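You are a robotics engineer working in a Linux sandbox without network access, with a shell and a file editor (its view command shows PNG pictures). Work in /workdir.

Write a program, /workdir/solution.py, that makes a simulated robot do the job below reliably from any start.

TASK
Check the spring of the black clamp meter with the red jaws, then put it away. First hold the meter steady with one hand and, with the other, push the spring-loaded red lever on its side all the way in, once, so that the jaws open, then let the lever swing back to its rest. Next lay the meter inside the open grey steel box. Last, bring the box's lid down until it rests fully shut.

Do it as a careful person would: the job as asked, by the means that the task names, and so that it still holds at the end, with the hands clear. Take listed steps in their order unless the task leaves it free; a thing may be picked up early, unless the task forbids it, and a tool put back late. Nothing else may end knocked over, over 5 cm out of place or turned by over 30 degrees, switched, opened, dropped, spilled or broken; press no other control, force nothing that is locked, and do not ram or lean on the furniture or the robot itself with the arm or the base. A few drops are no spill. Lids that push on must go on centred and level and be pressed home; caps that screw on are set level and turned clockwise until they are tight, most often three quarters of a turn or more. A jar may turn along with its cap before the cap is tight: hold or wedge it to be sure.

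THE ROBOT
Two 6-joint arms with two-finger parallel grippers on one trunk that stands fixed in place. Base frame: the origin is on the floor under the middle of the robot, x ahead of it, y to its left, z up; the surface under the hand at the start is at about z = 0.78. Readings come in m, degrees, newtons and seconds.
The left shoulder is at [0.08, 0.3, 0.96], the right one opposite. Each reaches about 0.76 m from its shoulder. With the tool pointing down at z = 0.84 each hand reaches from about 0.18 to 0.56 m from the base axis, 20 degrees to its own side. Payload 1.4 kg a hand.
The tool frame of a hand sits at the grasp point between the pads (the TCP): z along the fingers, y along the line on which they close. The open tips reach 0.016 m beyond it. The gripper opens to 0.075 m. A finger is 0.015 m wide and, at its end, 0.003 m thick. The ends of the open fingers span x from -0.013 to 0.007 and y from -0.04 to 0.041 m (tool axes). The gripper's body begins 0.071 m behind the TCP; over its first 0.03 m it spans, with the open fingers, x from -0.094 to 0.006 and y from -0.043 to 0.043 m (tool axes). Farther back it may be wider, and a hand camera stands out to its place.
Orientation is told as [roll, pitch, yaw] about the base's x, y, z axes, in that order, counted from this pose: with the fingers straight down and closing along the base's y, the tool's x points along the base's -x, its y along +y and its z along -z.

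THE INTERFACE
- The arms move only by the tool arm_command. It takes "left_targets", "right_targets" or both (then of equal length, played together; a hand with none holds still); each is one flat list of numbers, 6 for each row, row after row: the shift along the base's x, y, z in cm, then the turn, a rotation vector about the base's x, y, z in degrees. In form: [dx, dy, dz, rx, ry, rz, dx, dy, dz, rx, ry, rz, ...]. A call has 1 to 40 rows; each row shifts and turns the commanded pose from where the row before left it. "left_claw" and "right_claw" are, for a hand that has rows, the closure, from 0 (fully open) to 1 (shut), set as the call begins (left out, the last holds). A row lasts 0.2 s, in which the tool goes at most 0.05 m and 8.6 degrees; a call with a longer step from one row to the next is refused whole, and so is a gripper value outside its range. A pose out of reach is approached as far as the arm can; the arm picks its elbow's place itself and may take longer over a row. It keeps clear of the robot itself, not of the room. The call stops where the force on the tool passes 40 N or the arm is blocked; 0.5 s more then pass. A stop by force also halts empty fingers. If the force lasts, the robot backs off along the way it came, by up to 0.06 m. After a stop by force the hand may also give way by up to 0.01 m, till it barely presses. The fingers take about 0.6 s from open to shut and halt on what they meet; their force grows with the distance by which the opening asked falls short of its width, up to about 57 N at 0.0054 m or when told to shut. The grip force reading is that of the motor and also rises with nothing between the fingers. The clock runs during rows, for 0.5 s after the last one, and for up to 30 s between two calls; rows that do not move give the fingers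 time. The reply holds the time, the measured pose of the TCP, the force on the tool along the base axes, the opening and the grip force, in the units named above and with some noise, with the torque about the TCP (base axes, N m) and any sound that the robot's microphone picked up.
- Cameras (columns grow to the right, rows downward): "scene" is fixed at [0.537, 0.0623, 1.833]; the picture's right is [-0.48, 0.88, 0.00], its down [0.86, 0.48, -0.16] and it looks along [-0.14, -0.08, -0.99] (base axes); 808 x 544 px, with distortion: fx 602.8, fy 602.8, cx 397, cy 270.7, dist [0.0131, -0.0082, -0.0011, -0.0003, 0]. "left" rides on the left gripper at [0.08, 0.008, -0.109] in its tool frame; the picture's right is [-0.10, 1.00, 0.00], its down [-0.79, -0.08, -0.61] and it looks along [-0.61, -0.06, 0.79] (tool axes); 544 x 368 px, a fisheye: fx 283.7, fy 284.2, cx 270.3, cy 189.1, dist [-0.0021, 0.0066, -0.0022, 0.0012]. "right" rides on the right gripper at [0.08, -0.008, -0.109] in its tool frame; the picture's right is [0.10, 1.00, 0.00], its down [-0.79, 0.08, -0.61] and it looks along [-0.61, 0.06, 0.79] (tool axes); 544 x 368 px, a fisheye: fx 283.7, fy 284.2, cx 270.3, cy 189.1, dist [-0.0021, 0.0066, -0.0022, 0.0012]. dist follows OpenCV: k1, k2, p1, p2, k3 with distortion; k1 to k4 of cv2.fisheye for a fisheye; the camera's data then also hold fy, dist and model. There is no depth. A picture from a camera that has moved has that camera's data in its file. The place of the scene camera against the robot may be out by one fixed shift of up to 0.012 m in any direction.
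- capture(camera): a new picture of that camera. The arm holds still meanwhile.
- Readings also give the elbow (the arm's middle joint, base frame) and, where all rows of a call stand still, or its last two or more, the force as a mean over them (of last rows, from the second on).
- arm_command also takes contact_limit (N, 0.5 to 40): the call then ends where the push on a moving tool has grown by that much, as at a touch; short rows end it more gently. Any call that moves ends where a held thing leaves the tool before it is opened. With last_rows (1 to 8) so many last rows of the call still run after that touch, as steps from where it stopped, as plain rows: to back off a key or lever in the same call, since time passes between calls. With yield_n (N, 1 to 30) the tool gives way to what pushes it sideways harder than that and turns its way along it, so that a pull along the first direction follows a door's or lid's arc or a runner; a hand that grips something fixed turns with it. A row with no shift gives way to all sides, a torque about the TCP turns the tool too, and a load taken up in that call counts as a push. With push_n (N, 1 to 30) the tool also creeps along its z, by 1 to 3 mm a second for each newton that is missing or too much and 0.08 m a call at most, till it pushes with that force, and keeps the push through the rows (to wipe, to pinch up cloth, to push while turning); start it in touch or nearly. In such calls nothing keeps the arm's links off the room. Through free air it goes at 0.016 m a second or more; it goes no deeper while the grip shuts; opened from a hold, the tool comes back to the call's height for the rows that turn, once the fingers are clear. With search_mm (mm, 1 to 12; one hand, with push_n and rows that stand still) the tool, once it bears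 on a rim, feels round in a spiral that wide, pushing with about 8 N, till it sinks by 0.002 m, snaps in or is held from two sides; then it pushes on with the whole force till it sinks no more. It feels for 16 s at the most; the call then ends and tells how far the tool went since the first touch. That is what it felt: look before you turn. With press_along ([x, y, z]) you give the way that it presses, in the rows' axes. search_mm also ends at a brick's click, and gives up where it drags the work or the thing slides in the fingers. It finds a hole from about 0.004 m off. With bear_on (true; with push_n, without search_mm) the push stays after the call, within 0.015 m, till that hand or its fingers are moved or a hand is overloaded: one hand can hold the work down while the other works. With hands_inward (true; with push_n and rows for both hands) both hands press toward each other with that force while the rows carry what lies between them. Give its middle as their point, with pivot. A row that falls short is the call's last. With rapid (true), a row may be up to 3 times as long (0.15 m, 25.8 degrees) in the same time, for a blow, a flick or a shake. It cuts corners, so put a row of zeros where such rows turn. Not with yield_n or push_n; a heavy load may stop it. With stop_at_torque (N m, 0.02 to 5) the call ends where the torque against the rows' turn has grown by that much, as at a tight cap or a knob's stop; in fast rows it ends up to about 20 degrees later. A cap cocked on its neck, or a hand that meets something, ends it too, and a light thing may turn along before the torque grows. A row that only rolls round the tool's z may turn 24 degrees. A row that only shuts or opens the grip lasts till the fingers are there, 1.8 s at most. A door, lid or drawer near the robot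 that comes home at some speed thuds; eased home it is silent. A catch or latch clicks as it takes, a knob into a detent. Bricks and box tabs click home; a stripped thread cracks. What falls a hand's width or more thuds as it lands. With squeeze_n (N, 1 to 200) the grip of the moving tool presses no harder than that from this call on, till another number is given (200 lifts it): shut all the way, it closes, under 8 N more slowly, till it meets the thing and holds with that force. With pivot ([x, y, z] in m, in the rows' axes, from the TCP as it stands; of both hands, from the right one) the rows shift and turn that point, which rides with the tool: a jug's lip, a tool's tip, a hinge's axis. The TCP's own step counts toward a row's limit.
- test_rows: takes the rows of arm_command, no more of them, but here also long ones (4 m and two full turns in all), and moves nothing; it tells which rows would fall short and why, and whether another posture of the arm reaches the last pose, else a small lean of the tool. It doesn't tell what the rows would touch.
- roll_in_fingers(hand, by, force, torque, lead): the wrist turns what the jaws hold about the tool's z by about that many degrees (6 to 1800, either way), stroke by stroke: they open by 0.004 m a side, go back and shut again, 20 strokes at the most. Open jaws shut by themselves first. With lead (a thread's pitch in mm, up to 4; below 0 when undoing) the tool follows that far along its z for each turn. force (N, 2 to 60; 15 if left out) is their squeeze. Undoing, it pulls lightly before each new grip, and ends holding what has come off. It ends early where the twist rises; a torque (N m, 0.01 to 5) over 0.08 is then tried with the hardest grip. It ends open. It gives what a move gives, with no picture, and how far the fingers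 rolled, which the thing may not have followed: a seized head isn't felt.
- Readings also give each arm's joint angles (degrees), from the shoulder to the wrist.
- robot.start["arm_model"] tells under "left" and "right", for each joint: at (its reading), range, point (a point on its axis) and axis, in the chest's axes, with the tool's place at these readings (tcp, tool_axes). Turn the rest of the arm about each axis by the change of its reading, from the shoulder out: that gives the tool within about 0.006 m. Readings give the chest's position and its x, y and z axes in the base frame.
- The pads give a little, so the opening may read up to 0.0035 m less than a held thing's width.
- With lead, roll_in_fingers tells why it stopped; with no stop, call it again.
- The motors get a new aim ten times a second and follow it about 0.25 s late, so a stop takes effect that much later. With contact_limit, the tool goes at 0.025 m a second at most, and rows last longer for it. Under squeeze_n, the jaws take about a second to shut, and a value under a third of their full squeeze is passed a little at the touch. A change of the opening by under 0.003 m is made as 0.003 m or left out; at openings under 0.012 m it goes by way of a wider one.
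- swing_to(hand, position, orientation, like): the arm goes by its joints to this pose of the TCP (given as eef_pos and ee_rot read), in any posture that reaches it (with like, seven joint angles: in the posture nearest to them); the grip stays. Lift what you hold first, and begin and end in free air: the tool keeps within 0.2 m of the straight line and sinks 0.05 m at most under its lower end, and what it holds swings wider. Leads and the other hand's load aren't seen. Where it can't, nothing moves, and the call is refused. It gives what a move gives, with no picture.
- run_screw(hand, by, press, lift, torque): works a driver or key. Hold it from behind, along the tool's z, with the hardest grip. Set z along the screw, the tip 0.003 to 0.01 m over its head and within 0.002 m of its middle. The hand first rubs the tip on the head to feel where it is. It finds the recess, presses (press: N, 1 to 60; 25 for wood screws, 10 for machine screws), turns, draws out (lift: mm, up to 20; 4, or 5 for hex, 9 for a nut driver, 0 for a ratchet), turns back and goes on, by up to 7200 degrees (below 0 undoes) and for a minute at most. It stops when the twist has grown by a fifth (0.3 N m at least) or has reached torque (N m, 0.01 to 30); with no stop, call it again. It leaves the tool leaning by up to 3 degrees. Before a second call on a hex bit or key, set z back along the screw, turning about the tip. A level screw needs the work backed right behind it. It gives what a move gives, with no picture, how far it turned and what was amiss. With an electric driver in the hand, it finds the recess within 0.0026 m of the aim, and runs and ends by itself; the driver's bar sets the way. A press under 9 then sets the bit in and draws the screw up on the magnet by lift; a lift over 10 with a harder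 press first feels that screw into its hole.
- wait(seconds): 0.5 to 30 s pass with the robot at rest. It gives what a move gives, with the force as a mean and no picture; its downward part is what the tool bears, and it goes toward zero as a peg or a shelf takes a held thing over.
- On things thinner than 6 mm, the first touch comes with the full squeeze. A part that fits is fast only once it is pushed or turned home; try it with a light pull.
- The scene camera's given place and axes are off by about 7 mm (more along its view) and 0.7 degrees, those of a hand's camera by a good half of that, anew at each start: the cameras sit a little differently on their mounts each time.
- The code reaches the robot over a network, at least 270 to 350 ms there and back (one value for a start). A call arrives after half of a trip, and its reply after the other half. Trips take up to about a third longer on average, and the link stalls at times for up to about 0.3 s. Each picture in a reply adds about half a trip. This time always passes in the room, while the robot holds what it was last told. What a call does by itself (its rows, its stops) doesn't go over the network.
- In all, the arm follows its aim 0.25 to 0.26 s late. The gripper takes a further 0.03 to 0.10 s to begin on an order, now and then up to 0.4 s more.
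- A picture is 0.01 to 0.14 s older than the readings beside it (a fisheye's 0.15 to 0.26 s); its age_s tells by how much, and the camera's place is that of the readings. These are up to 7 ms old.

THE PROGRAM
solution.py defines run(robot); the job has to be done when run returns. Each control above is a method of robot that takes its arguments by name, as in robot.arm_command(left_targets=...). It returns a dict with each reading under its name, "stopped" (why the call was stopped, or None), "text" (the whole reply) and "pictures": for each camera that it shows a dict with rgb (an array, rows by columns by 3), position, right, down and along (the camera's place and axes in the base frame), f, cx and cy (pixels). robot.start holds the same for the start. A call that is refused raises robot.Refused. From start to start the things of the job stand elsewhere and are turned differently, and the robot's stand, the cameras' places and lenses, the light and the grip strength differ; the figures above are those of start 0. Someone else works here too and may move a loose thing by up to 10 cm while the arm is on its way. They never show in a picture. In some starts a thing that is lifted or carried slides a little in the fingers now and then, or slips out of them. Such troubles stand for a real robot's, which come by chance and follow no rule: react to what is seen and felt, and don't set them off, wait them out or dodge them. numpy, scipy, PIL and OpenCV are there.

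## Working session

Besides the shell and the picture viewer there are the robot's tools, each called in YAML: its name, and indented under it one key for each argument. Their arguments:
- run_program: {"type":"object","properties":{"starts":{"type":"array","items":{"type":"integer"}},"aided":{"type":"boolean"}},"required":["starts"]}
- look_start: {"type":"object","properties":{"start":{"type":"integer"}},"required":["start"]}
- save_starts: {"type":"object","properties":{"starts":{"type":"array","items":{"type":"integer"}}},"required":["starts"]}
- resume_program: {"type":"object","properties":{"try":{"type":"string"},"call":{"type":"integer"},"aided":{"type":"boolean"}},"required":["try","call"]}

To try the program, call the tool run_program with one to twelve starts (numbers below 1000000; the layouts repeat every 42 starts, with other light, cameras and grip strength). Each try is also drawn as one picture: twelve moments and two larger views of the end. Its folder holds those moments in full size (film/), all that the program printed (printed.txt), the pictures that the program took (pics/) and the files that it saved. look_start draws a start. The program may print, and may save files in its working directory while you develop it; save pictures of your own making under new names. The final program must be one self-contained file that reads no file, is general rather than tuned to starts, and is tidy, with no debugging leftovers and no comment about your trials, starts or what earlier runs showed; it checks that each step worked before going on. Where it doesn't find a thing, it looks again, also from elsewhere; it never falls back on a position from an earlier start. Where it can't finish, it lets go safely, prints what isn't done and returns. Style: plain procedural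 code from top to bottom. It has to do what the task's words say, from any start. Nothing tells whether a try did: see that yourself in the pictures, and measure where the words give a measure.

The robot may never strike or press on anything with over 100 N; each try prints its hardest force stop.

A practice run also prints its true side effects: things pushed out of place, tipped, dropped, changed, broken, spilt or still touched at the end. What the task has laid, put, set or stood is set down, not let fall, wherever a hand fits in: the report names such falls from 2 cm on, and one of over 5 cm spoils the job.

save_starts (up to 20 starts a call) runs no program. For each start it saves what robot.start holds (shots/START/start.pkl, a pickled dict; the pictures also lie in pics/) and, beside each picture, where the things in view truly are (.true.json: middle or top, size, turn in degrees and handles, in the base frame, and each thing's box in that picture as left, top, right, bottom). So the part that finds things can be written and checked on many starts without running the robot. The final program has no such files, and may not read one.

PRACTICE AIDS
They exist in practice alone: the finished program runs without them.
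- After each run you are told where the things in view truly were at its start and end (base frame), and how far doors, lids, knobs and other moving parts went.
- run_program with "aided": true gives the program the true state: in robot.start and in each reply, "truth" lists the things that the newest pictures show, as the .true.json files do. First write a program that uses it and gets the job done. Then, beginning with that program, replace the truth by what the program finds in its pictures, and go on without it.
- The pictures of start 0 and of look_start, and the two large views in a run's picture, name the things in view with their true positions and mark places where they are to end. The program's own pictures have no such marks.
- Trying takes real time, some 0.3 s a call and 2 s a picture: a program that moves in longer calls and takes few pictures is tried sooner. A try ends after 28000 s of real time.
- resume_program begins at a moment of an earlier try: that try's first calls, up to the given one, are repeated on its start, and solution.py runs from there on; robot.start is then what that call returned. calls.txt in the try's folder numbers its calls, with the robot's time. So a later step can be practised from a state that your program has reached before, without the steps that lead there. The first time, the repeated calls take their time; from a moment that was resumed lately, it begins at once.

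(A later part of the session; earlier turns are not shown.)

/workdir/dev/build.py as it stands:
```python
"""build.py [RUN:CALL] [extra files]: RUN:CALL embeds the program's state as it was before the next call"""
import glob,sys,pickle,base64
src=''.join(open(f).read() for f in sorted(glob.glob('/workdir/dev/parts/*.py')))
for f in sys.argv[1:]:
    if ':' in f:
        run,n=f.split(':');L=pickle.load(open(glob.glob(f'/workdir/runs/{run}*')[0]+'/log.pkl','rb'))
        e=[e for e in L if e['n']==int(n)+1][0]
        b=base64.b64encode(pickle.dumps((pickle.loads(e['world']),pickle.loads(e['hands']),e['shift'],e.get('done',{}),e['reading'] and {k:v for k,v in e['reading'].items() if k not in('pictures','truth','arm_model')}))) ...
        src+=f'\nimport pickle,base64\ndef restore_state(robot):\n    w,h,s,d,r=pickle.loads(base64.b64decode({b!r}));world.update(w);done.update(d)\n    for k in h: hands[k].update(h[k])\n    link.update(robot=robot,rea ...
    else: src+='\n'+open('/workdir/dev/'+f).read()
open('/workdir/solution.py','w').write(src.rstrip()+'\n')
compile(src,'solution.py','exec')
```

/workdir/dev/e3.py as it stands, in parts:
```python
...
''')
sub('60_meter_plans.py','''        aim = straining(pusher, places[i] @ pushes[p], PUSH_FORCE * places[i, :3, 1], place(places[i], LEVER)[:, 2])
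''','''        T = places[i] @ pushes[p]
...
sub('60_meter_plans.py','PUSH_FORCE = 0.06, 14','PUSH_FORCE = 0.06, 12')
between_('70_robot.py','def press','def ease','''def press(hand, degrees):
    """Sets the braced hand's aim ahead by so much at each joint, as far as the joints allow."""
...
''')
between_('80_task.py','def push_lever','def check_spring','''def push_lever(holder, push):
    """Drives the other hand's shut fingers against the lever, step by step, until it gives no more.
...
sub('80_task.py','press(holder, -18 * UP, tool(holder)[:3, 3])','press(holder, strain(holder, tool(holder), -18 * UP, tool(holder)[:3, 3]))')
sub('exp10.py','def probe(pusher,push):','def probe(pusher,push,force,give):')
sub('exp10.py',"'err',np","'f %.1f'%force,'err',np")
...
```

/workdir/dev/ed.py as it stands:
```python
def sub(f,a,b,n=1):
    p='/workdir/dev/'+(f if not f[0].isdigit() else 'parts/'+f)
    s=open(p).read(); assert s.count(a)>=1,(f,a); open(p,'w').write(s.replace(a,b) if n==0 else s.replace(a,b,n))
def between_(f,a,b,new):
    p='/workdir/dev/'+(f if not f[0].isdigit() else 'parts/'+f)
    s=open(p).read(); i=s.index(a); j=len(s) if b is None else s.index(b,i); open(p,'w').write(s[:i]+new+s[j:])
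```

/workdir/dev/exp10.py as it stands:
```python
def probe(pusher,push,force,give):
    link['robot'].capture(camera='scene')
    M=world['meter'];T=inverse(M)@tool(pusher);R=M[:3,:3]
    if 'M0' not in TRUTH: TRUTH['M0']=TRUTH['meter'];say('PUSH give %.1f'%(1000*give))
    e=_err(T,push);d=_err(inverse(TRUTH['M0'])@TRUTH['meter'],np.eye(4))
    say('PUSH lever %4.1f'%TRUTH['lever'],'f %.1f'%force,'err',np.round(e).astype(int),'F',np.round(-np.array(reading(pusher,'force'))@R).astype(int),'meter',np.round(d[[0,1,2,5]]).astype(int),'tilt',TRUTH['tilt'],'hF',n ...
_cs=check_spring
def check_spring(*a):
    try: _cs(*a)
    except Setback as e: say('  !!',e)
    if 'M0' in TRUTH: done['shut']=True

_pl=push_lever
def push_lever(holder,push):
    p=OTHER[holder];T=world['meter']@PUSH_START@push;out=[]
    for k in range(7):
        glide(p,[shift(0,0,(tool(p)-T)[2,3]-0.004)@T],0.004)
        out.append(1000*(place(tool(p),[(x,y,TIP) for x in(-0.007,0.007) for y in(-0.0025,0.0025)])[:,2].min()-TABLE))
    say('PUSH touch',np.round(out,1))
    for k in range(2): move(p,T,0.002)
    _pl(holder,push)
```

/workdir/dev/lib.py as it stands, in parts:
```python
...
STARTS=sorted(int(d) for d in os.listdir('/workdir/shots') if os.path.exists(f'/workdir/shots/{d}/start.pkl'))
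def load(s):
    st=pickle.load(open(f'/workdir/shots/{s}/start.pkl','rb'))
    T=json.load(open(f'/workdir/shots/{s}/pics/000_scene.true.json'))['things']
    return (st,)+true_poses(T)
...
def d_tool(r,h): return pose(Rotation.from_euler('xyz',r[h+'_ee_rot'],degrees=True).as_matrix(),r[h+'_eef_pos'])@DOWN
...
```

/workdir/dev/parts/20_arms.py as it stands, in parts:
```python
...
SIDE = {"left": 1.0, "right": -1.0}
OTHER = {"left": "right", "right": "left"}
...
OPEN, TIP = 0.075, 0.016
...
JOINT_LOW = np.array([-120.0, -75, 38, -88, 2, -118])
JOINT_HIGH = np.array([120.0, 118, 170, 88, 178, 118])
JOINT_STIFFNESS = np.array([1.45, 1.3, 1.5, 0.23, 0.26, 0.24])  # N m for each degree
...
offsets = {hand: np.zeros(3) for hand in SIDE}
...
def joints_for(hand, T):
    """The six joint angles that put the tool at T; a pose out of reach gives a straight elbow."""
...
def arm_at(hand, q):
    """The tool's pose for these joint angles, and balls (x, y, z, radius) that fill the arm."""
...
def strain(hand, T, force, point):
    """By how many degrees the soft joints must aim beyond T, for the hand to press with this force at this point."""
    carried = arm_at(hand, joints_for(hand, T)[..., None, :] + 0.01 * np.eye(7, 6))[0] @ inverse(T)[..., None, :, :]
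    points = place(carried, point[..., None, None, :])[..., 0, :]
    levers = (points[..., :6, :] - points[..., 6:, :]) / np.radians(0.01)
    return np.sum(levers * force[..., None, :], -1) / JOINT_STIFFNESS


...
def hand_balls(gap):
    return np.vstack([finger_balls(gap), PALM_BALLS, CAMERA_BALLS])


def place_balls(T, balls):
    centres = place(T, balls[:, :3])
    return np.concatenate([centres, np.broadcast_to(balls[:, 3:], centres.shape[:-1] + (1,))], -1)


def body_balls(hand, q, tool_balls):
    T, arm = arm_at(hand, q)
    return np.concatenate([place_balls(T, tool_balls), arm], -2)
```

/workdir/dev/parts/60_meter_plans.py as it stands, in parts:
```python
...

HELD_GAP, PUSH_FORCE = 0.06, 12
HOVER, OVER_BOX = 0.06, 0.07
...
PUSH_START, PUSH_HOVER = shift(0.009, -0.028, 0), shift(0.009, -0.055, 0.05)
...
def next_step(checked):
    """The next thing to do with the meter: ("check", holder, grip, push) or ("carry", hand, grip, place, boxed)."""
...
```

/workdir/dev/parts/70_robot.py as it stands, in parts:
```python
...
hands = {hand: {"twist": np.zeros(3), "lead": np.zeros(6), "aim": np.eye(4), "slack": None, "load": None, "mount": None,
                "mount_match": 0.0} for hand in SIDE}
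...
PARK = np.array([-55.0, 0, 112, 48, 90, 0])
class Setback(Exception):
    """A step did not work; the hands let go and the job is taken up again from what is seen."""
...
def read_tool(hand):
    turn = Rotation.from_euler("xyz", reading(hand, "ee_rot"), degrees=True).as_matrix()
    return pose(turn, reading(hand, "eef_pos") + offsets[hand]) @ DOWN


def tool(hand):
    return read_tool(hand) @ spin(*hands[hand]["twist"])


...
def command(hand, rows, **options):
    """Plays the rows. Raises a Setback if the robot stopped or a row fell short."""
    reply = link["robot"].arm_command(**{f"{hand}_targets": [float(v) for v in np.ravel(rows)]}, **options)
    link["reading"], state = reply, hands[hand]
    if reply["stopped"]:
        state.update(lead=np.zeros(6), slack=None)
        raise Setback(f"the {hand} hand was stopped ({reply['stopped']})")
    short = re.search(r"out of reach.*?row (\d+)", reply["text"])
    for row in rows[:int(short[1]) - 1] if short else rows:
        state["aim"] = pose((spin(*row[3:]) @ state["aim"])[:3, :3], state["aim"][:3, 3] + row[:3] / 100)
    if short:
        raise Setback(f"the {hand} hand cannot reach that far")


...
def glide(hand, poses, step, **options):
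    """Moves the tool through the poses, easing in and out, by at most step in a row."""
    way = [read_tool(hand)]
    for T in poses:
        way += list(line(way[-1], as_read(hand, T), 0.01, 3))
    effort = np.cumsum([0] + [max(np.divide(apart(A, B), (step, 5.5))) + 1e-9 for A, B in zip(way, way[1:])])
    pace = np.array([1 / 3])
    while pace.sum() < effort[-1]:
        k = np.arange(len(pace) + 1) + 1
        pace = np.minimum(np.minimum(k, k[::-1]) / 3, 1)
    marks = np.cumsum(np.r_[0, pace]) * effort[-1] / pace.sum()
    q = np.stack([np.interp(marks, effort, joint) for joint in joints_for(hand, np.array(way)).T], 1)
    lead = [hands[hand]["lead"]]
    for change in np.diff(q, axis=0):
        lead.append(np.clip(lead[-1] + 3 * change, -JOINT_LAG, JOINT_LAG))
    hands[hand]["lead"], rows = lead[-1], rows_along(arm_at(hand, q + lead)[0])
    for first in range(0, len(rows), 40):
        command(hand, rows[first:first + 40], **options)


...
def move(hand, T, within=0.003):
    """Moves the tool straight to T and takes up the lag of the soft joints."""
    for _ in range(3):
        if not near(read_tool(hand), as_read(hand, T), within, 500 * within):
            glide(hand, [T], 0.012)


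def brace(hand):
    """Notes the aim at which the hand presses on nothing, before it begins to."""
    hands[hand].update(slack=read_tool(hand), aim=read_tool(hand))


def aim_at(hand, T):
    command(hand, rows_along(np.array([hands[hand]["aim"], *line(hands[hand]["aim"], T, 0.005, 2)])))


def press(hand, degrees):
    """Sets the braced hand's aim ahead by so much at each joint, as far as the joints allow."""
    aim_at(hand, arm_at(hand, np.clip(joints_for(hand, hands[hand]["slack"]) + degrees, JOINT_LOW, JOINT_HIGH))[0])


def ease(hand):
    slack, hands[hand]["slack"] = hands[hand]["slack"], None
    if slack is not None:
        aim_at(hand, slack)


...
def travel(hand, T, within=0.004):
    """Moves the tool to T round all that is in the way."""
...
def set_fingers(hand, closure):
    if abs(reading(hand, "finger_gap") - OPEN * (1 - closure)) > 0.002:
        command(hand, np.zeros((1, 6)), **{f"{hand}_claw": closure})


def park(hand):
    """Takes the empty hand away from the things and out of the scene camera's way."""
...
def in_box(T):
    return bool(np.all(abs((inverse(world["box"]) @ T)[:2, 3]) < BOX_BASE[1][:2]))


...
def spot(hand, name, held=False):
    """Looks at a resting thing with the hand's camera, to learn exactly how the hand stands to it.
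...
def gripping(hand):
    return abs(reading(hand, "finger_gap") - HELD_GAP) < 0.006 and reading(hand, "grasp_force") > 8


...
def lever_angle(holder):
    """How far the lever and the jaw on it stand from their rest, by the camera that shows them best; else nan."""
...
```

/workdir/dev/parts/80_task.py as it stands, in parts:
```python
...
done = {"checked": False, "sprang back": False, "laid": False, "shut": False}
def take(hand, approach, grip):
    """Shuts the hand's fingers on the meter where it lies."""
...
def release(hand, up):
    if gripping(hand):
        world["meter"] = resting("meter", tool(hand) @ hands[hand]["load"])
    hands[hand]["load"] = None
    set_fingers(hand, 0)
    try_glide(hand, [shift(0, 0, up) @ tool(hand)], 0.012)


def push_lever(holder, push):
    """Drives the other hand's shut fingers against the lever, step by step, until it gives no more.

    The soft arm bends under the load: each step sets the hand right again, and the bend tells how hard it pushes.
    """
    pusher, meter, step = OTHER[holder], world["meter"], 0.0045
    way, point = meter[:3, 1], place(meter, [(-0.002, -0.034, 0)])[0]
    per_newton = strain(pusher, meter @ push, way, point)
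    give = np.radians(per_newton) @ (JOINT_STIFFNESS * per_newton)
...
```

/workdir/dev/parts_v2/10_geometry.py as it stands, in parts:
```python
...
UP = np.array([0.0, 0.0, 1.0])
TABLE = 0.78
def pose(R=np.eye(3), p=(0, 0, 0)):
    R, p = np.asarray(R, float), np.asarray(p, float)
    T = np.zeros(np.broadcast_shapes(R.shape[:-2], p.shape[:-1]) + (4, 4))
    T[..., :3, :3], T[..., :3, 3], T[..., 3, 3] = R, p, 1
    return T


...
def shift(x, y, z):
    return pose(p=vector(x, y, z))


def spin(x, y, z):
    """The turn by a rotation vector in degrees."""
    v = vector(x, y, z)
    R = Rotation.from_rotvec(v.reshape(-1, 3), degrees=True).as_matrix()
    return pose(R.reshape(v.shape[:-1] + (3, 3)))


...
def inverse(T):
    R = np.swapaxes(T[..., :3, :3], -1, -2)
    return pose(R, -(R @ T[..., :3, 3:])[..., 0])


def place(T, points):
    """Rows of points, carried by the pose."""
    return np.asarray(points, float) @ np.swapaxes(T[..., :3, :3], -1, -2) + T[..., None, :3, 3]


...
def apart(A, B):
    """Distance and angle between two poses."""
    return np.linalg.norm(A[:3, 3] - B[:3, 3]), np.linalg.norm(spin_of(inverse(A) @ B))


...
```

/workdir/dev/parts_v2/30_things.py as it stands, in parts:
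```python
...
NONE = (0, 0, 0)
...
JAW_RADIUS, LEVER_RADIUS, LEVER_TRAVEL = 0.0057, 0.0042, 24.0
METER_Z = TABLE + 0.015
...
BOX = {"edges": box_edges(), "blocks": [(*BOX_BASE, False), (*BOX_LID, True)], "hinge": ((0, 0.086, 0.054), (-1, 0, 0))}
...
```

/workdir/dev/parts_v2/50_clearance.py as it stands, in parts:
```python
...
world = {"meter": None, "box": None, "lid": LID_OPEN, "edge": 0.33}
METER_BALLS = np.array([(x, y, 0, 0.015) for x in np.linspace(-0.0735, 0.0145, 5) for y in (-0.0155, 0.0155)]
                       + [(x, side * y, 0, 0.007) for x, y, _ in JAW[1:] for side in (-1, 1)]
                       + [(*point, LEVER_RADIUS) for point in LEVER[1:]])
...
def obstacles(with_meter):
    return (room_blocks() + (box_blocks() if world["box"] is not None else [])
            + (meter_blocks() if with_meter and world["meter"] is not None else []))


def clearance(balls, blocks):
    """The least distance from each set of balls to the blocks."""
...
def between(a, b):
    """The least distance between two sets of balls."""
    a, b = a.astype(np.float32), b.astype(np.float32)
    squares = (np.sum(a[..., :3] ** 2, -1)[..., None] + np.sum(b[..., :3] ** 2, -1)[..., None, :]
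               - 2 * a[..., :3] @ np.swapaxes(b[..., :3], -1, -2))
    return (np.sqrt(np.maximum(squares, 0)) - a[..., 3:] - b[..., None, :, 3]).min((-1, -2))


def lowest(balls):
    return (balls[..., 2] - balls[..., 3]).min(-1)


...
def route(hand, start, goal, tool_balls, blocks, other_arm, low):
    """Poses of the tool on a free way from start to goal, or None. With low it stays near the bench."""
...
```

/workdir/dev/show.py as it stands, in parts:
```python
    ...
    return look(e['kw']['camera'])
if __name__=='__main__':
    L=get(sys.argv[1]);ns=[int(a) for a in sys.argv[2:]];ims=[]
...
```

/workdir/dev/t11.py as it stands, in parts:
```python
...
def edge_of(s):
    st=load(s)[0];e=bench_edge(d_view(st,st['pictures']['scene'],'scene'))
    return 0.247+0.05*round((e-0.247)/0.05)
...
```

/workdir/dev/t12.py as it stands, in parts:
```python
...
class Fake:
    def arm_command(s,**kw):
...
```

```bash
cd /workdir/dev; cat > t27.py <<'E'
from lib import *
np.set_printoptions(precision=1,suppress=True)
for d in sorted(glob.glob('/workdir/runs/01[7-9]*')):
    L=pickle.load(open(d+'/log.pkl','rb'));aim={h:d_tool(L[0]['reading'],h) for h in SIDE};lo=np.zeros(6);hi=np.zeros(6);last={}
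    for h in SIDE: offsets[h]=np.zeros(3)
    for e in L:
        if e['name']!='arm_command': continue
        r=e['reply'];h='left' if 'left_targets' in e['kw'] else 'right';rows=np.reshape(e['kw'][h+'_targets'],(-1,6))
        m=re.search(r'stopped in row (\d+)',r['stopped'] or '') or re.search(r"out of reach.*?row (\d+)",r['text'])
        if m: rows=rows[:int(m[1])-(not r['stopped'])]
        for row in rows: aim[h]=pose((spin(*row[3:])@aim[h])[:3,:3],aim[h][:3,3]+row[:3]/100)
        if r['stopped']:
            if 'blocked' in r['stopped']:
                for g in SIDE:
                    T=d_tool(e['reading'],g);dist,ang=apart(aim[g],T)
                    print('   BLOCKED' if g==h else '     other',e['n'],'%.0f mm %.1f deg'%(1000*dist,ang),joints_for(g,aim[g])-joints_for(g,T),'by force',strain(g,T,-np.array(e['reading'][g+'_force']),T[:3,3]),'aim',joints_for(g,aim[g]))
            for g in SIDE: aim[g]=d_tool(r,g)
        else:
            lag=joints_for(h,aim[h])-joints_for(h,d_tool(r,h));lo=np.minimum(lo,lag);hi=np.maximum(hi,lag)
    print(d[14:],lo,hi)
E
python t27.py
```

```text
017_start0 [ -0.6  -2.6  -2.2  -2.3 -13.3  -0.9] [4.5 7.  3.5 2.9 1.6 3.1]
017_start10 [-2.6 -2.3 -1.2 -3.6 -1.2 -3. ] [ 0.8  7.   2.9  1.8 11.2  0.6]
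   BLOCKED 121 120 mm 21.2 deg [  3.8  -1.2  -4.  -12.   -9.1  -2.8] by force [ 3.  -0.9 -1.3 -4.7 -5.  -1.2] aim [  63.1   63.9   62.1  -11.3   97.  -104.7]
     other 121 79 mm 11.7 deg [0.3 6.3 3.5 1.7 1.  1.2] by force [ 0.7  6.5  2.9 -0.3 -0.5  0.1] aim [ 5.7 52.5 84.9 38.5 85.7 -4.4]
   BLOCKED 239 121 mm 21.0 deg [  3.7  -2.9  -1.8 -13.2  -8.   -2.6] by force [ 3.  -1.8 -2.4 -8.5 -6.  -1.9] aim [  64.4   63.9   60.6  -11.4   99.9 -103.3]
     other 239 74 mm 11.4 deg [0.7 5.8 3.2 2.1 0.2 1.9] by force [ 1.2  6.9  3.2  0.8 -1.7  0.5] aim [ 5.4 52.3 84.3 38.9 84.5 -7.6]
   BLOCKED 463 119 mm 18.7 deg [  4.1  -3.   -2.8 -10.8  -5.1  -3. ] by force [ 3.  -2.7 -2.7 -9.1 -5.1 -2. ] aim [  62.9   62.3   65.3  -10.3  101.6 -103.4]
     other 463 76 mm 11.2 deg [-0.1  5.7  4.   1.4  0.5  0.5] by force [ 0.2  6.5  2.7 -1.5  0.4 -0.2] aim [ 6.9 53.5 82.1 39.9 84.6 -7. ]
017_start3 [ -2.1  -2.9  -3.3 -10.6  -7.4  -2.8] [3.4 6.4 3.9 2.7 2.8 0.9]
018_start0 [-0.4 -2.4 -1.6 -5.6 -1.2 -0.5] [0.6 5.9 2.4 2.6 0.7 1. ]
018_start10 [-2.8 -2.5 -0.6 -1.6 -0.7 -1.8] [0.8 6.4 2.9 1.1 9.5 0.4]
018_start3 [-0.5 -2.2 -2.6 -9.2 -4.4 -0.5] [2.2 6.2 2.4 2.  0.7 1.6]
018_start9 [-0.4 -2.2 -1.2 -3.2 -8.6 -0.7] [3.7 6.4 3.3 4.7 0.6 2.8]
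019_start0 [ -0.4  -2.2  -1.5 -11.8  -9.2  -0.4] [4.4 5.  2.3 2.7 2.3 3.5]
019_start10 [ -0.6  -2.3  -0.9 -10.8  -6.7  -0.7] [ 3.6  5.2  2.8 10.7  6.1  4.6]
019_start16 [ -0.4  -2.2  -2.6  -5.  -11.8  -4.5] [3.7 7.8 3.1 6.2 2.2 0.6]
   BLOCKED 138 142 mm 22.5 deg [ 2.8  8.1  5.2  8.4 -4.2  0. ] by force [ 2.3  9.6  5.2  9.7 -1.8  1.1] aim [ 40.1  72.4  55.4  48.2  70.8 -24.6]
     other 138 65 mm 13.2 deg [  0.2  -1.5  -2.  -10.3  -2.2   2.6] by force [ 0.3 -0.9 -1.7 -6.5 -0.7  1.3] aim [ 9.3 43.1 91.9 17.1 66.2 90.4]
019_start17 [ -1.   -2.7  -2.  -10.3  -3.6  -2.2] [2.4 8.  5.9 9.5 4.4 2.6]
   BLOCKED 119 71 mm 11.5 deg [ 2.7 -1.  -1.8 -6.7 -4.6  1.6] by force [  2.1  -2.4  -2.6 -11.9  -2.3   2.1] aim [54.1 69.3 42.9 18.  87.5 89.2]
     other 119 58 mm 4.3 deg [ 1.4  5.7  2.6 -5.2 -2.6  2.7] by force [  1.7   4.9   0.7 -12.5  -2.9   1.4] aim [ 2.5 63.3 64.3 56.1 87.7 17.4]
019_start28 [-0.8 -2.1 -2.3 -6.5 -4.3 -1.6] [2.4 6.3 2.6 2.3 1.3 2.7]
019_start31 [-0.5 -2.2 -1.9 -5.2 -7.3 -0.6] [3.6 6.4 5.  2.8 0.8 4.5]
```

```bash
cd /workdir/dev; cat > exp11.py <<'E'
def run(robot):
    def go(h,rows,tag):
        r=robot.arm_command(**{h+'_targets':[float(v) for v in np.ravel(rows)]})
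        print(tag,(r['stopped'] or '')[:50],np.round(1000*np.array(r[h+'_eef_pos'])),r[h+'_force'],r[h+'_torque'],r[h+'_joint angles'])
        return r['stopped']
    if go('right',np.tile([0,0,0.4,0,0,0],(6,1)),'holder up'): return
    for k in range(8):
        if go('left',np.array([[-0.3,-0.5,0.8,-1,-0.4,-0.5]])/2,'step%d'%k): break
    h='right'
    for k in range(30):
        if go('right',np.tile([0,0,-0.5,0,0,0],(3,1)),'down%d'%(15*k+15)): break
E
python build.py exp11.py
```

```text
(no output)
```

resume_program:
  try: "019_start28"
  call: 118
  aided: true

```text
start 28: the program ran to its end; ended at 206 s after 13 calls; force stops 0; side effects: clamp meter is still touched; picture: runs/021_start28/film.png
truly, at the start (base frame, m): clamp meter middle [0.531, -0.108, 0.795], turned -11.0 degrees; clamp meter jaw lever middle [0.571, -0.142, 0.795], turned to -0.0 degrees (shut 0.0, open 24.0); cash box top [0.615, 0.133, 0.784], turned 109.0 degrees; cash box lid middle [0.492, 0.09, 0.914], turned to 105.0 degrees (shut 0.0, open 105.0); cash box middle [0.615, 0.133, 0.806], turned 109.0 degrees; bit case latch middle [0.742, -0.411, 0.825], turned to -0.0 degrees (shut 0.0, open 100.0); inner red case latch middle [0.791, 0.426, 0.864], turned to 0.0 degrees (shut 0.0, open 110.0)
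truly, at the end (base frame, m): clamp meter middle [0.434, -0.282, 0.799], turned 167.0 degrees; clamp meter jaw lever middle [0.396, -0.246, 0.801], turned to -0.0 degrees (shut 0.0, open 24.0); cash box top [0.615, 0.133, 0.784], turned 109.0 degrees; cash box lid middle [0.492, 0.09, 0.914], turned to 105.0 degrees (shut 0.0, open 105.0); bit case latch middle [0.742, -0.411, 0.825], turned to -0.0 degrees (shut 0.0, open 100.0); wooden bit case middle [0.86, -0.398, 0.804], turned -83.0 degrees; bit case lid middle [0.864, -0.397, 0.835], turned to -0.0 degrees (shut 0.0, open 100.0); cash box middle [0.615, 0.133, 0.806], turned 109.0 degrees
truly, parts that move: clamp meter jaw lever turns from 0 (shut) to 24 (open) degrees: -0 at the start, -0 to 22.8 on the way, -0 at the end; cash box lid turns from 0 (shut) to 105 (open) degrees: 105 at the start, 105 to 105 on the way, 105 at the end; bit case latch turns from 0 (shut) to 100 (open) degrees: -0 at the start, -0 to -0 on the way, -0 at the end; inner red case latch turns from 0 (shut) to 110 (open) degrees: 0 at the start, 0 to 0 on the way, 0 at the end; bit case lid turns from 0 (shut) to 100 (open) degrees: -0 at the start, -0 to -0 on the way, -0 at the end
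holder up  [ 501. -282.  796.] [0.2, -5.1, 11.3] [0.38, -0.52, 0.21] [1.1, 57.4, 0.0, 61.6, 61.5, 90.4, 14.6]
step0  [ 449. -249.  815.] [-5.4, 14.7, -2.2] [-0.03, -0.02, -0.05] [51.5, 70.5, 0.0, 44.2, 25.0, 92.2, 87.6]
step1  [ 449. -249.  815.] [-10.0, 20.6, -0.9] [-0.02, -0.13, 0.1] [51.5, 70.6, 0.0, 44.0, 25.2, 92.2, 87.7]
step2  [ 449. -249.  815.] [-4.7, 16.0, -2.4] [-0.05, -0.03, -0.06] [51.6, 70.6, 0.0, 43.9, 25.3, 92.6, 87.7]
step3 stopped in row 1 (left hand): the arm was blocked; [ 451. -243.  810.] [2.5, -1.2, -1.2] [0.04, -0.08, 0.02] [51.4, 70.7, 0.0, 43.7, 26.6, 93.4, 87.5]
down15  [ 502. -290.  797.] [5.2, -2.2, 6.0] [0.32, 0.49, 0.09] [0.5, 57.3, 0.0, 61.5, 61.5, 91.3, 13.3]
down30  [ 502. -290.  796.] [4.7, -2.3, 10.9] [0.31, -0.12, 0.08] [0.4, 57.4, 0.0, 61.6, 61.2, 90.9, 13.2]
down45  [ 502. -290.  795.] [0.7, -1.9, 15.2] [0.31, 0.04, 0.07] [0.3, 57.3, 0.0, 61.9, 60.9, 90.8, 13.1]
down60  [ 502. -290.  794.] [1.6, -3.3, 20.8] [0.35, 0.38, 0.1] [0.3, 57.4, 0.0, 61.9, 60.8, 90.7, 13.1]
down75  [ 502. -290.  793.] [-1.4, -3.2, 25.0] [0.24, 0.36, 0.11] [0.3, 57.5, 0.0, 62.0, 60.6, 90.7, 13.1]
down90  [ 502. -290.  792.] [-8.9, -2.4, 29.4] [0.18, -0.79, 0.07] [0.3, 57.9, 0.0, 61.5, 60.9, 90.7, 13.1]
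down105  [ 501. -290.  787.] [-9.2, -2.2, 33.0] [0.22, -0.78, 0.05] [0.3, 58.9, 0.0, 61.0, 61.3, 90.7, 13.1]
down120 stopped in row 3 (right hand): the arm was blocked [ 490. -291.  798.] [-1.0, -0.2, 5.2] [0.14, -0.31, 0.01] [0.2, 58.3, 0.0, 60.0, 65.4, 90.7, 12.8]
```

```bash
cd /workdir/dev; cat > e4.py <<'E'
from ed import *
sub('70_robot.py','"""Plays the rows. Raises a Setback if the robot stopped or a row fell short."""','"""Plays the rows and tells whether all were reached. Raises a Setback if the robot stopped."""')
sub('70_robot.py','''        state.update(lead=np.zeros(6), slack=None)
''','''        for each in hands.values():
            each.update(lead=np.zeros(6), slack=None)
''')
sub('70_robot.py','''    if short:
        raise Setback(f"the {hand} hand cannot reach that far")
''','''    return not short
''')
sub('70_robot.py','''        command(hand, rows[first:first + 40], **options)
''','''        if not command(hand, rows[first:first + 40], **options):
            raise Setback(f"the {hand} hand cannot reach that far")
''')
sub('70_robot.py','''    aim_at(hand, arm_at(hand, np.clip(joints_for(hand, hands[hand]["slack"]) + degrees, JOINT_LOW, JOINT_HIGH))[0])
''','''    if hands[hand]["slack"] is not None:
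        aim_at(hand, arm_at(hand, (joints_for(hand, hands[hand]["slack"]) + degrees).clip(JOINT_LOW, JOINT_HIGH))[0])
''')
between_('80_task.py','def push_lever','def lay','''def push_lever(holder, push, down):
    """Drives the other hand's shut fingers against the lever until it gives no more. Gives the angles seen.

    The soft arm bends under the load: each step sets the hand right again, and the bend tells how hard it pushes.
    The holder pushes back as hard.
    """
    pusher, meter, step = OTHER[holder], world["meter"], 0.0045
    way, point = meter[:3, 1], place(meter, [(-0.002, -0.034, 0)])[0]
    per_newton, back = strain(pusher, meter @ push, way, point), strain(holder, tool(holder), -way, point)
    levers = np.radians(per_newton) * JOINT_STIFFNESS
    give = levers @ per_newton
    short, blocked, force, angles = (push - inverse(meter) @ tool(pusher))[1, 3], 0, 0, []
    brace(pusher)
    try:
        for _ in range(36):
            ahead = short - step * (1 - blocked)
            T = meter @ shift(0.45 * np.clip(ahead, 0, 0.02), -ahead, 0) @ push
            glide(pusher, [arm_at(pusher, joints_for(pusher, T) + per_newton * blocked * step / give)[0]], 0.004)
            short, before = (push - inverse(meter) @ tool(pusher))[1, 3], short
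            blocked = np.clip(1 - (before - short) / step, 0, 1)
            force = levers @ np.subtract(*joints_for(pusher, np.array([hands[pusher]["aim"], read_tool(pusher)]))) / give
            probe(pusher, push, force, give)
            if force > PUSH_FORCE or short < -0.024:
                break
            if force > 8 and not angles:
                angles.append(lever_angle(holder))
            if force > 4:
                press(holder, down + back * (force - 2))
    except Setback as trouble:
        print("Note:", trouble)
    angles.append(lever_angle(holder))
    press(holder, down + back * min(force, 8) / 2)
    ease(pusher)
    press(holder, down)
    return angles


def check_spring(holder, grip, push):
    """One hand holds the meter down on the bench; the other pushes the lever in once and lets it come back."""
    pusher = OTHER[holder]
    take(holder, grip, grip)
    down = strain(holder, tool(holder), -HOLD_FORCE * UP, tool(holder)[:3, 3])
    brace(holder)
    press(holder, down)
    travel(pusher, world["meter"] @ PUSH_HOVER @ push, within=0.01)
    spot(pusher, "meter", held=True)
    set_fingers(pusher, 1)
    for up in (0.016, 0, 0):
        move(pusher, world["meter"] @ shift(0, 0, up) @ PUSH_START @ push)
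        spot(pusher, "meter", held=True)
    if not gripping(holder):
        raise Setback("the meter is not between the fingers")
    angles = push_lever(holder, push, down)
    done["checked"] = not all(angle < 0.75 * LEVER_TRAVEL for angle in angles)
    move(pusher, world["meter"] @ PUSH_START @ push, within=0.006)
    done["sprang back"] = not lever_angle(holder) > 6
    move(pusher, world["meter"] @ PUSH_HOVER @ push, within=0.01)
    park(pusher)
    ease(holder)
    release(holder, HOVER)
    if not done["checked"]:
        raise Setback("the lever did not go in")


''')
sub('60_meter_plans.py','HELD_GAP, PUSH_FORCE = 0.06, 12','HELD_GAP, HOLD_FORCE, PUSH_FORCE = 0.06, 10, 12')
between_('exp10.py','_pl=',None,'')
E
python e4.py; grep -n "== carry" -A22 ../runs/017_start0/trace.txt | sed -n '/BOX/,$p' | head -34 | cut -c1-150
```

```text
163:== carry left g[15] roll6 to (582 152 799 y-82) BOX 3.8 from (475 -71 795 y18)
164-90 t208 l 34  [ 420.4 -100.   872.9] F [ 4.  -7.7  1.4] gap 74.8 
165-91 cap left lever -0.0 lid 105.0 M (477 -71 795 y18) 0 B (568 152 780 y89) 0
166-  adopt left offset [-2.4 11.7 -8.3] twist [-2.3  0.4  0.1] mount 0.90
167-  fit 91 meter 0.92/209 a-0.0 mv43 n1
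168-92 t211 l 5  [434.  -97.  846.6] F [  7.3 -10.7   0.2] gap 74.8 
169-93 cap left lever -0.0 lid 105.0 M (477 -71 795 y18) 0 B (568 152 780 y89) 0
170-  adopt left offset [-2.7 11.9 -9.6] twist [-2.7  0.7  0.4] mount 0.90
171-  fit 93 meter 0.91/183 a0.0 mv30 n1
172-94 t214 l 6  [431.5 -97.4 818.7] F [-0.2 -0.7  1.5] gap 74.8 
173-95 cap left lever -0.0 lid 105.0 M (477 -71 795 y18) 0 B (568 152 780 y89) 0
174-  adopt left offset [-1.9 12.5 -8.4] twist [-2.4  0.8  0.3] mount 0.90
175-  fit 95 meter 0.86/153 a0.0 mv23 n1
176-96 t217 l 2  [431.4 -97.  812.1] F [-4.3  5.6  2. ] gap 74.8 
177-97 t218 l 1  [432.4 -97.4 812.5] F [-3.   3.6  0.5] gap 61.5 
178-98 cap left lever -0.0 lid 105.0 M (477 -72 795 y18) 0 B (568 152 780 y89) 0
179-  fit 98 meter 0.48/122 a-0.0 mv3 n1
180-  load [-46.9  -0.2   6.3] tilt 6.0
181-99 t221 l 4  [425.5 -90.2 816.5] F [-0.4  0.9 -4.7] gap 61.5 
182-100 t222 l 4  [431.2 -98.4 831.3] F [-2.2  1.9 -4.9] gap 61.5 
183-101 cap left lever -0.0 lid 105.0 M (476 -72 812 y18) 1 B (568 152 780 y89) 0
184-  fit 101 meter 0.49/120 a-0.0 mv3 n1
185-  load [-46.9  -0.2   6.3] tilt 5.7
--
201:== carry left g[15] roll6 to (582 153 802 y-92) BOX 4.1 from (477 -72 795 y18)
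202-111 t253 l 34  [433.5 -99.5 877.4] F [-0.3 -0.3  1.2] gap 75.1 
203-112 cap left lever -0.0 lid 105.0 M (479 -73 795 y18) 0 B (568 152 780 y89) 0
204-  adopt left offset [-2.4 11.3 -7.6] twist [-2.7  0.6  0.2] mount 0.90
205-  fit 112 meter 0.92/207 a-0.0 mv39 n1
206-113 t255 l 5  [433.2 -97.5 845.7] F [-7.4  8.7  0.2] gap 75.1 
207-114 cap left lever -0.0 lid 105.0 M (479 -73 795 y18) 0 B (568 152 780 y89) 0
208-  adopt left offset [-2.4 11.7 -8.1] twist [-2.9  0.6  0.1] mount 0.90
209-  fit 114 meter 0.89/183 a0.0 mv29 n1
210-115 t258 l 7  [ 434.3 -100.5  816.2] F [-0.7  0.9  1.7] gap 75.1 
```

```bash
cd /workdir/dev; cat > e5.py <<'E'
from ed import *
between_('50_clearance.py','def route',None,'''def route(hand, start, goal, tool_balls, blocks, other_arm, loaded):
    """Poses of the tool on a free way from start to goal, or None. A loaded hand stays low and level if it can."""
    def rate(knots, n):
        s = np.linspace(0, 1, n, endpoint=False)[:, None]
        legs = [knots[:, k, None] * (1 - s) + knots[:, k + 1, None] * s for k in range(4)]
        poses, arm = arm_at(hand, np.concatenate(legs + [knots[:, 4:]], 1))
        balls = np.concatenate([place_balls(poses, tool_balls), arm], -2)
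        height = lowest(balls) - TABLE
        gap = np.min([clearance(balls, blocks), height + 0.012, between(balls[..., ::2, :], other_arm) - 0.005], 0)
        least = np.minimum(0.012, gap[:, [0, -1]].min(1, keepdims=True) - 0.003)
        weight = 1 + 6 * (np.maximum(0.055 - gap, 0) / (0.055 - least)) ** 2 + 100 * (gap < least)
        weight += loaded * (25 * height + 20 * np.sum((poses[..., 2, :3] - goal[2, :3]) ** 2, -1))
        steps = np.linalg.norm(np.diff(place(poses, [NONE, (0.1, 0, -0.1), (-0.1, 0, -0.2)]), axis=1), axis=-1)
        return np.sum(steps.mean(-1) * weight[:, 1:], 1), (gap >= least).all(1), poses

    ends, chance, n = joints_for(hand, np.array([start, goal])), np.random.default_rng(0), 120
    along, turned = np.sort(chance.uniform(-0.15, 1.15, (2, n, 3)), -1).clip(0, 1)[..., None]
    detour = chance.normal(0, 1, (n, 3, 3)) * np.linspace(0, 0.12, n)[:, None, None]
    detour[..., 2] = 1.2 * abs(detour[..., 2])
    vias = arm_at(hand, ends[0] + turned * (ends[1] - ends[0]))[0]
    vias[..., :3, 3] = start[:3, 3] + along * (goal[:3, 3] - start[:3, 3]) + detour
    vias = joints_for(hand, vias)
    for tries in range(14):
        knots = np.insert(np.tile(ends, (n, 1, 1)), [1, 1, 1], vias.clip(JOINT_LOW + 4, JOINT_HIGH - 4), 1)
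        knots = knots[np.argsort(rate(knots, 7)[0])[:10]]
        cost, free, poses = rate(knots, 30)
        if free.any() and tries >= 2:
            return poses[np.where(free, cost, np.inf).argmin()]
        vias = np.tile(knots[np.argsort(cost)[:6], 1:4], (n // 6, 1, 1))
        vias[6:] += chance.normal(0, 1, vias[6:].shape) * chance.uniform(0, 9, (n - 6, 3, 1)) * [0.6, 1, 1, 1, 1, 1]
    return None


''')
E
python e5.py; cat > t28.py <<'E'
from t11 import *
from show import get
def test(hand,A,B,load,other=None):
    balls=hand_balls(HELD_GAP if load is not None else OPEN)
    if load is not None: balls=np.vstack([balls,place_balls(load,METER_BALLS)])
    t=time.time();w=route(hand,A,B,balls,obstacles(load is None),body_balls(OTHER[hand],PARK,hand_balls(OPEN))[::2],load is not None)
    if w is None: return 'NONE %.1fs'%(time.time()-t)
    b=body_balls(hand,joints_for(hand,w),balls)
    return 'h%.0f gap%.0f tilt%.0f %.1fs'%(1000*(lowest(b).max()-TABLE),1000*clearance(b,obstacles(load is None)).min(),np.degrees(np.linalg.norm(w[:,2,:3]-B[2,:3],axis=1).max()),time.time()-t)
if __name__=='__main__':
  for s in [int(a) for a in sys.argv[1:]] or STARTS:
    st,M,B=load(s)
    world.update(meter=M,box=B,edge=edge_of(s));checked=False;out=[]
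    if s==0: world['meter']=shift(0.477,-0.072,METER_Z)@spin(0,0,18);checked=True
    for n in range(7):
        step=next_step(checked)
        if step is None: out.append('NONE');break
        if step[0]=='check': checked=True;continue
        h,a,g,P=step[1:5];boxed=in_box(P)
        r=test(h,shift(0,0,0.022)@world['meter']@a,shift(0,0,OVER_BOX if boxed else 0.022)@P@g,inverse(g))
        if boxed or 'NONE' in r or int(r.split()[0][1:])>45: out.append(h[0]+(' BOX ' if boxed else ' ')+r)
        world['meter']=P
        if boxed: break
    print(s,' | '.join(out),flush=True)
E
python t28.py 0 2 3 4 7 8 9 11 13 16 17 18 19 20 22 24 25 28 31 33 35 36 38 39
```

```text
0 l BOX h195 gap13 tilt54 0.4s
2 r BOX h98 gap21 tilt5 0.3s
3 l h140 gap17 tilt10 0.3s | l BOX h103 gap21 tilt15 0.3s
4 l BOX h214 gap21 tilt32 0.4s
7 l BOX h97 gap21 tilt7 0.3s
8 r h49 gap54 tilt2 0.3s | l BOX h208 gap19 tilt52 0.5s
9 l BOX h100 gap21 tilt15 0.3s
11 r BOX h106 gap21 tilt11 0.3s
13 l h177 gap30 tilt14 0.3s | l BOX h84 gap21 tilt2 0.3s
16 l BOX h195 gap21 tilt25 0.3s
17 l BOX h103 gap21 tilt2 0.3s
18 l BOX h173 gap18 tilt25 0.3s
19 l BOX h96 gap21 tilt15 0.3s
20 r h59 gap23 tilt10 0.3s | r BOX h214 gap21 tilt21 0.3s
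22 r h65 gap81 tilt3 0.3s | l BOX h174 gap22 tilt30 0.3s
24 l BOX h205 gap19 tilt18 0.6s
25 l BOX h214 gap21 tilt25 0.4s
28 r h53 gap38 tilt7 0.3s | l BOX h197 gap21 tilt37 0.4s
31 l BOX h202 gap21 tilt10 0.4s
33 r BOX h213 gap18 tilt25 0.7s
35 r h48 gap45 tilt4 0.3s | l BOX h107 gap22 tilt9 0.4s
36 l BOX h142 gap21 tilt8 0.3s
38 r h52 gap11 tilt9 0.3s | r h213 gap24 tilt25 0.3s | l BOX h88 gap21 tilt9 0.4s
39 r BOX h108 gap21 tilt5 0.3s
```

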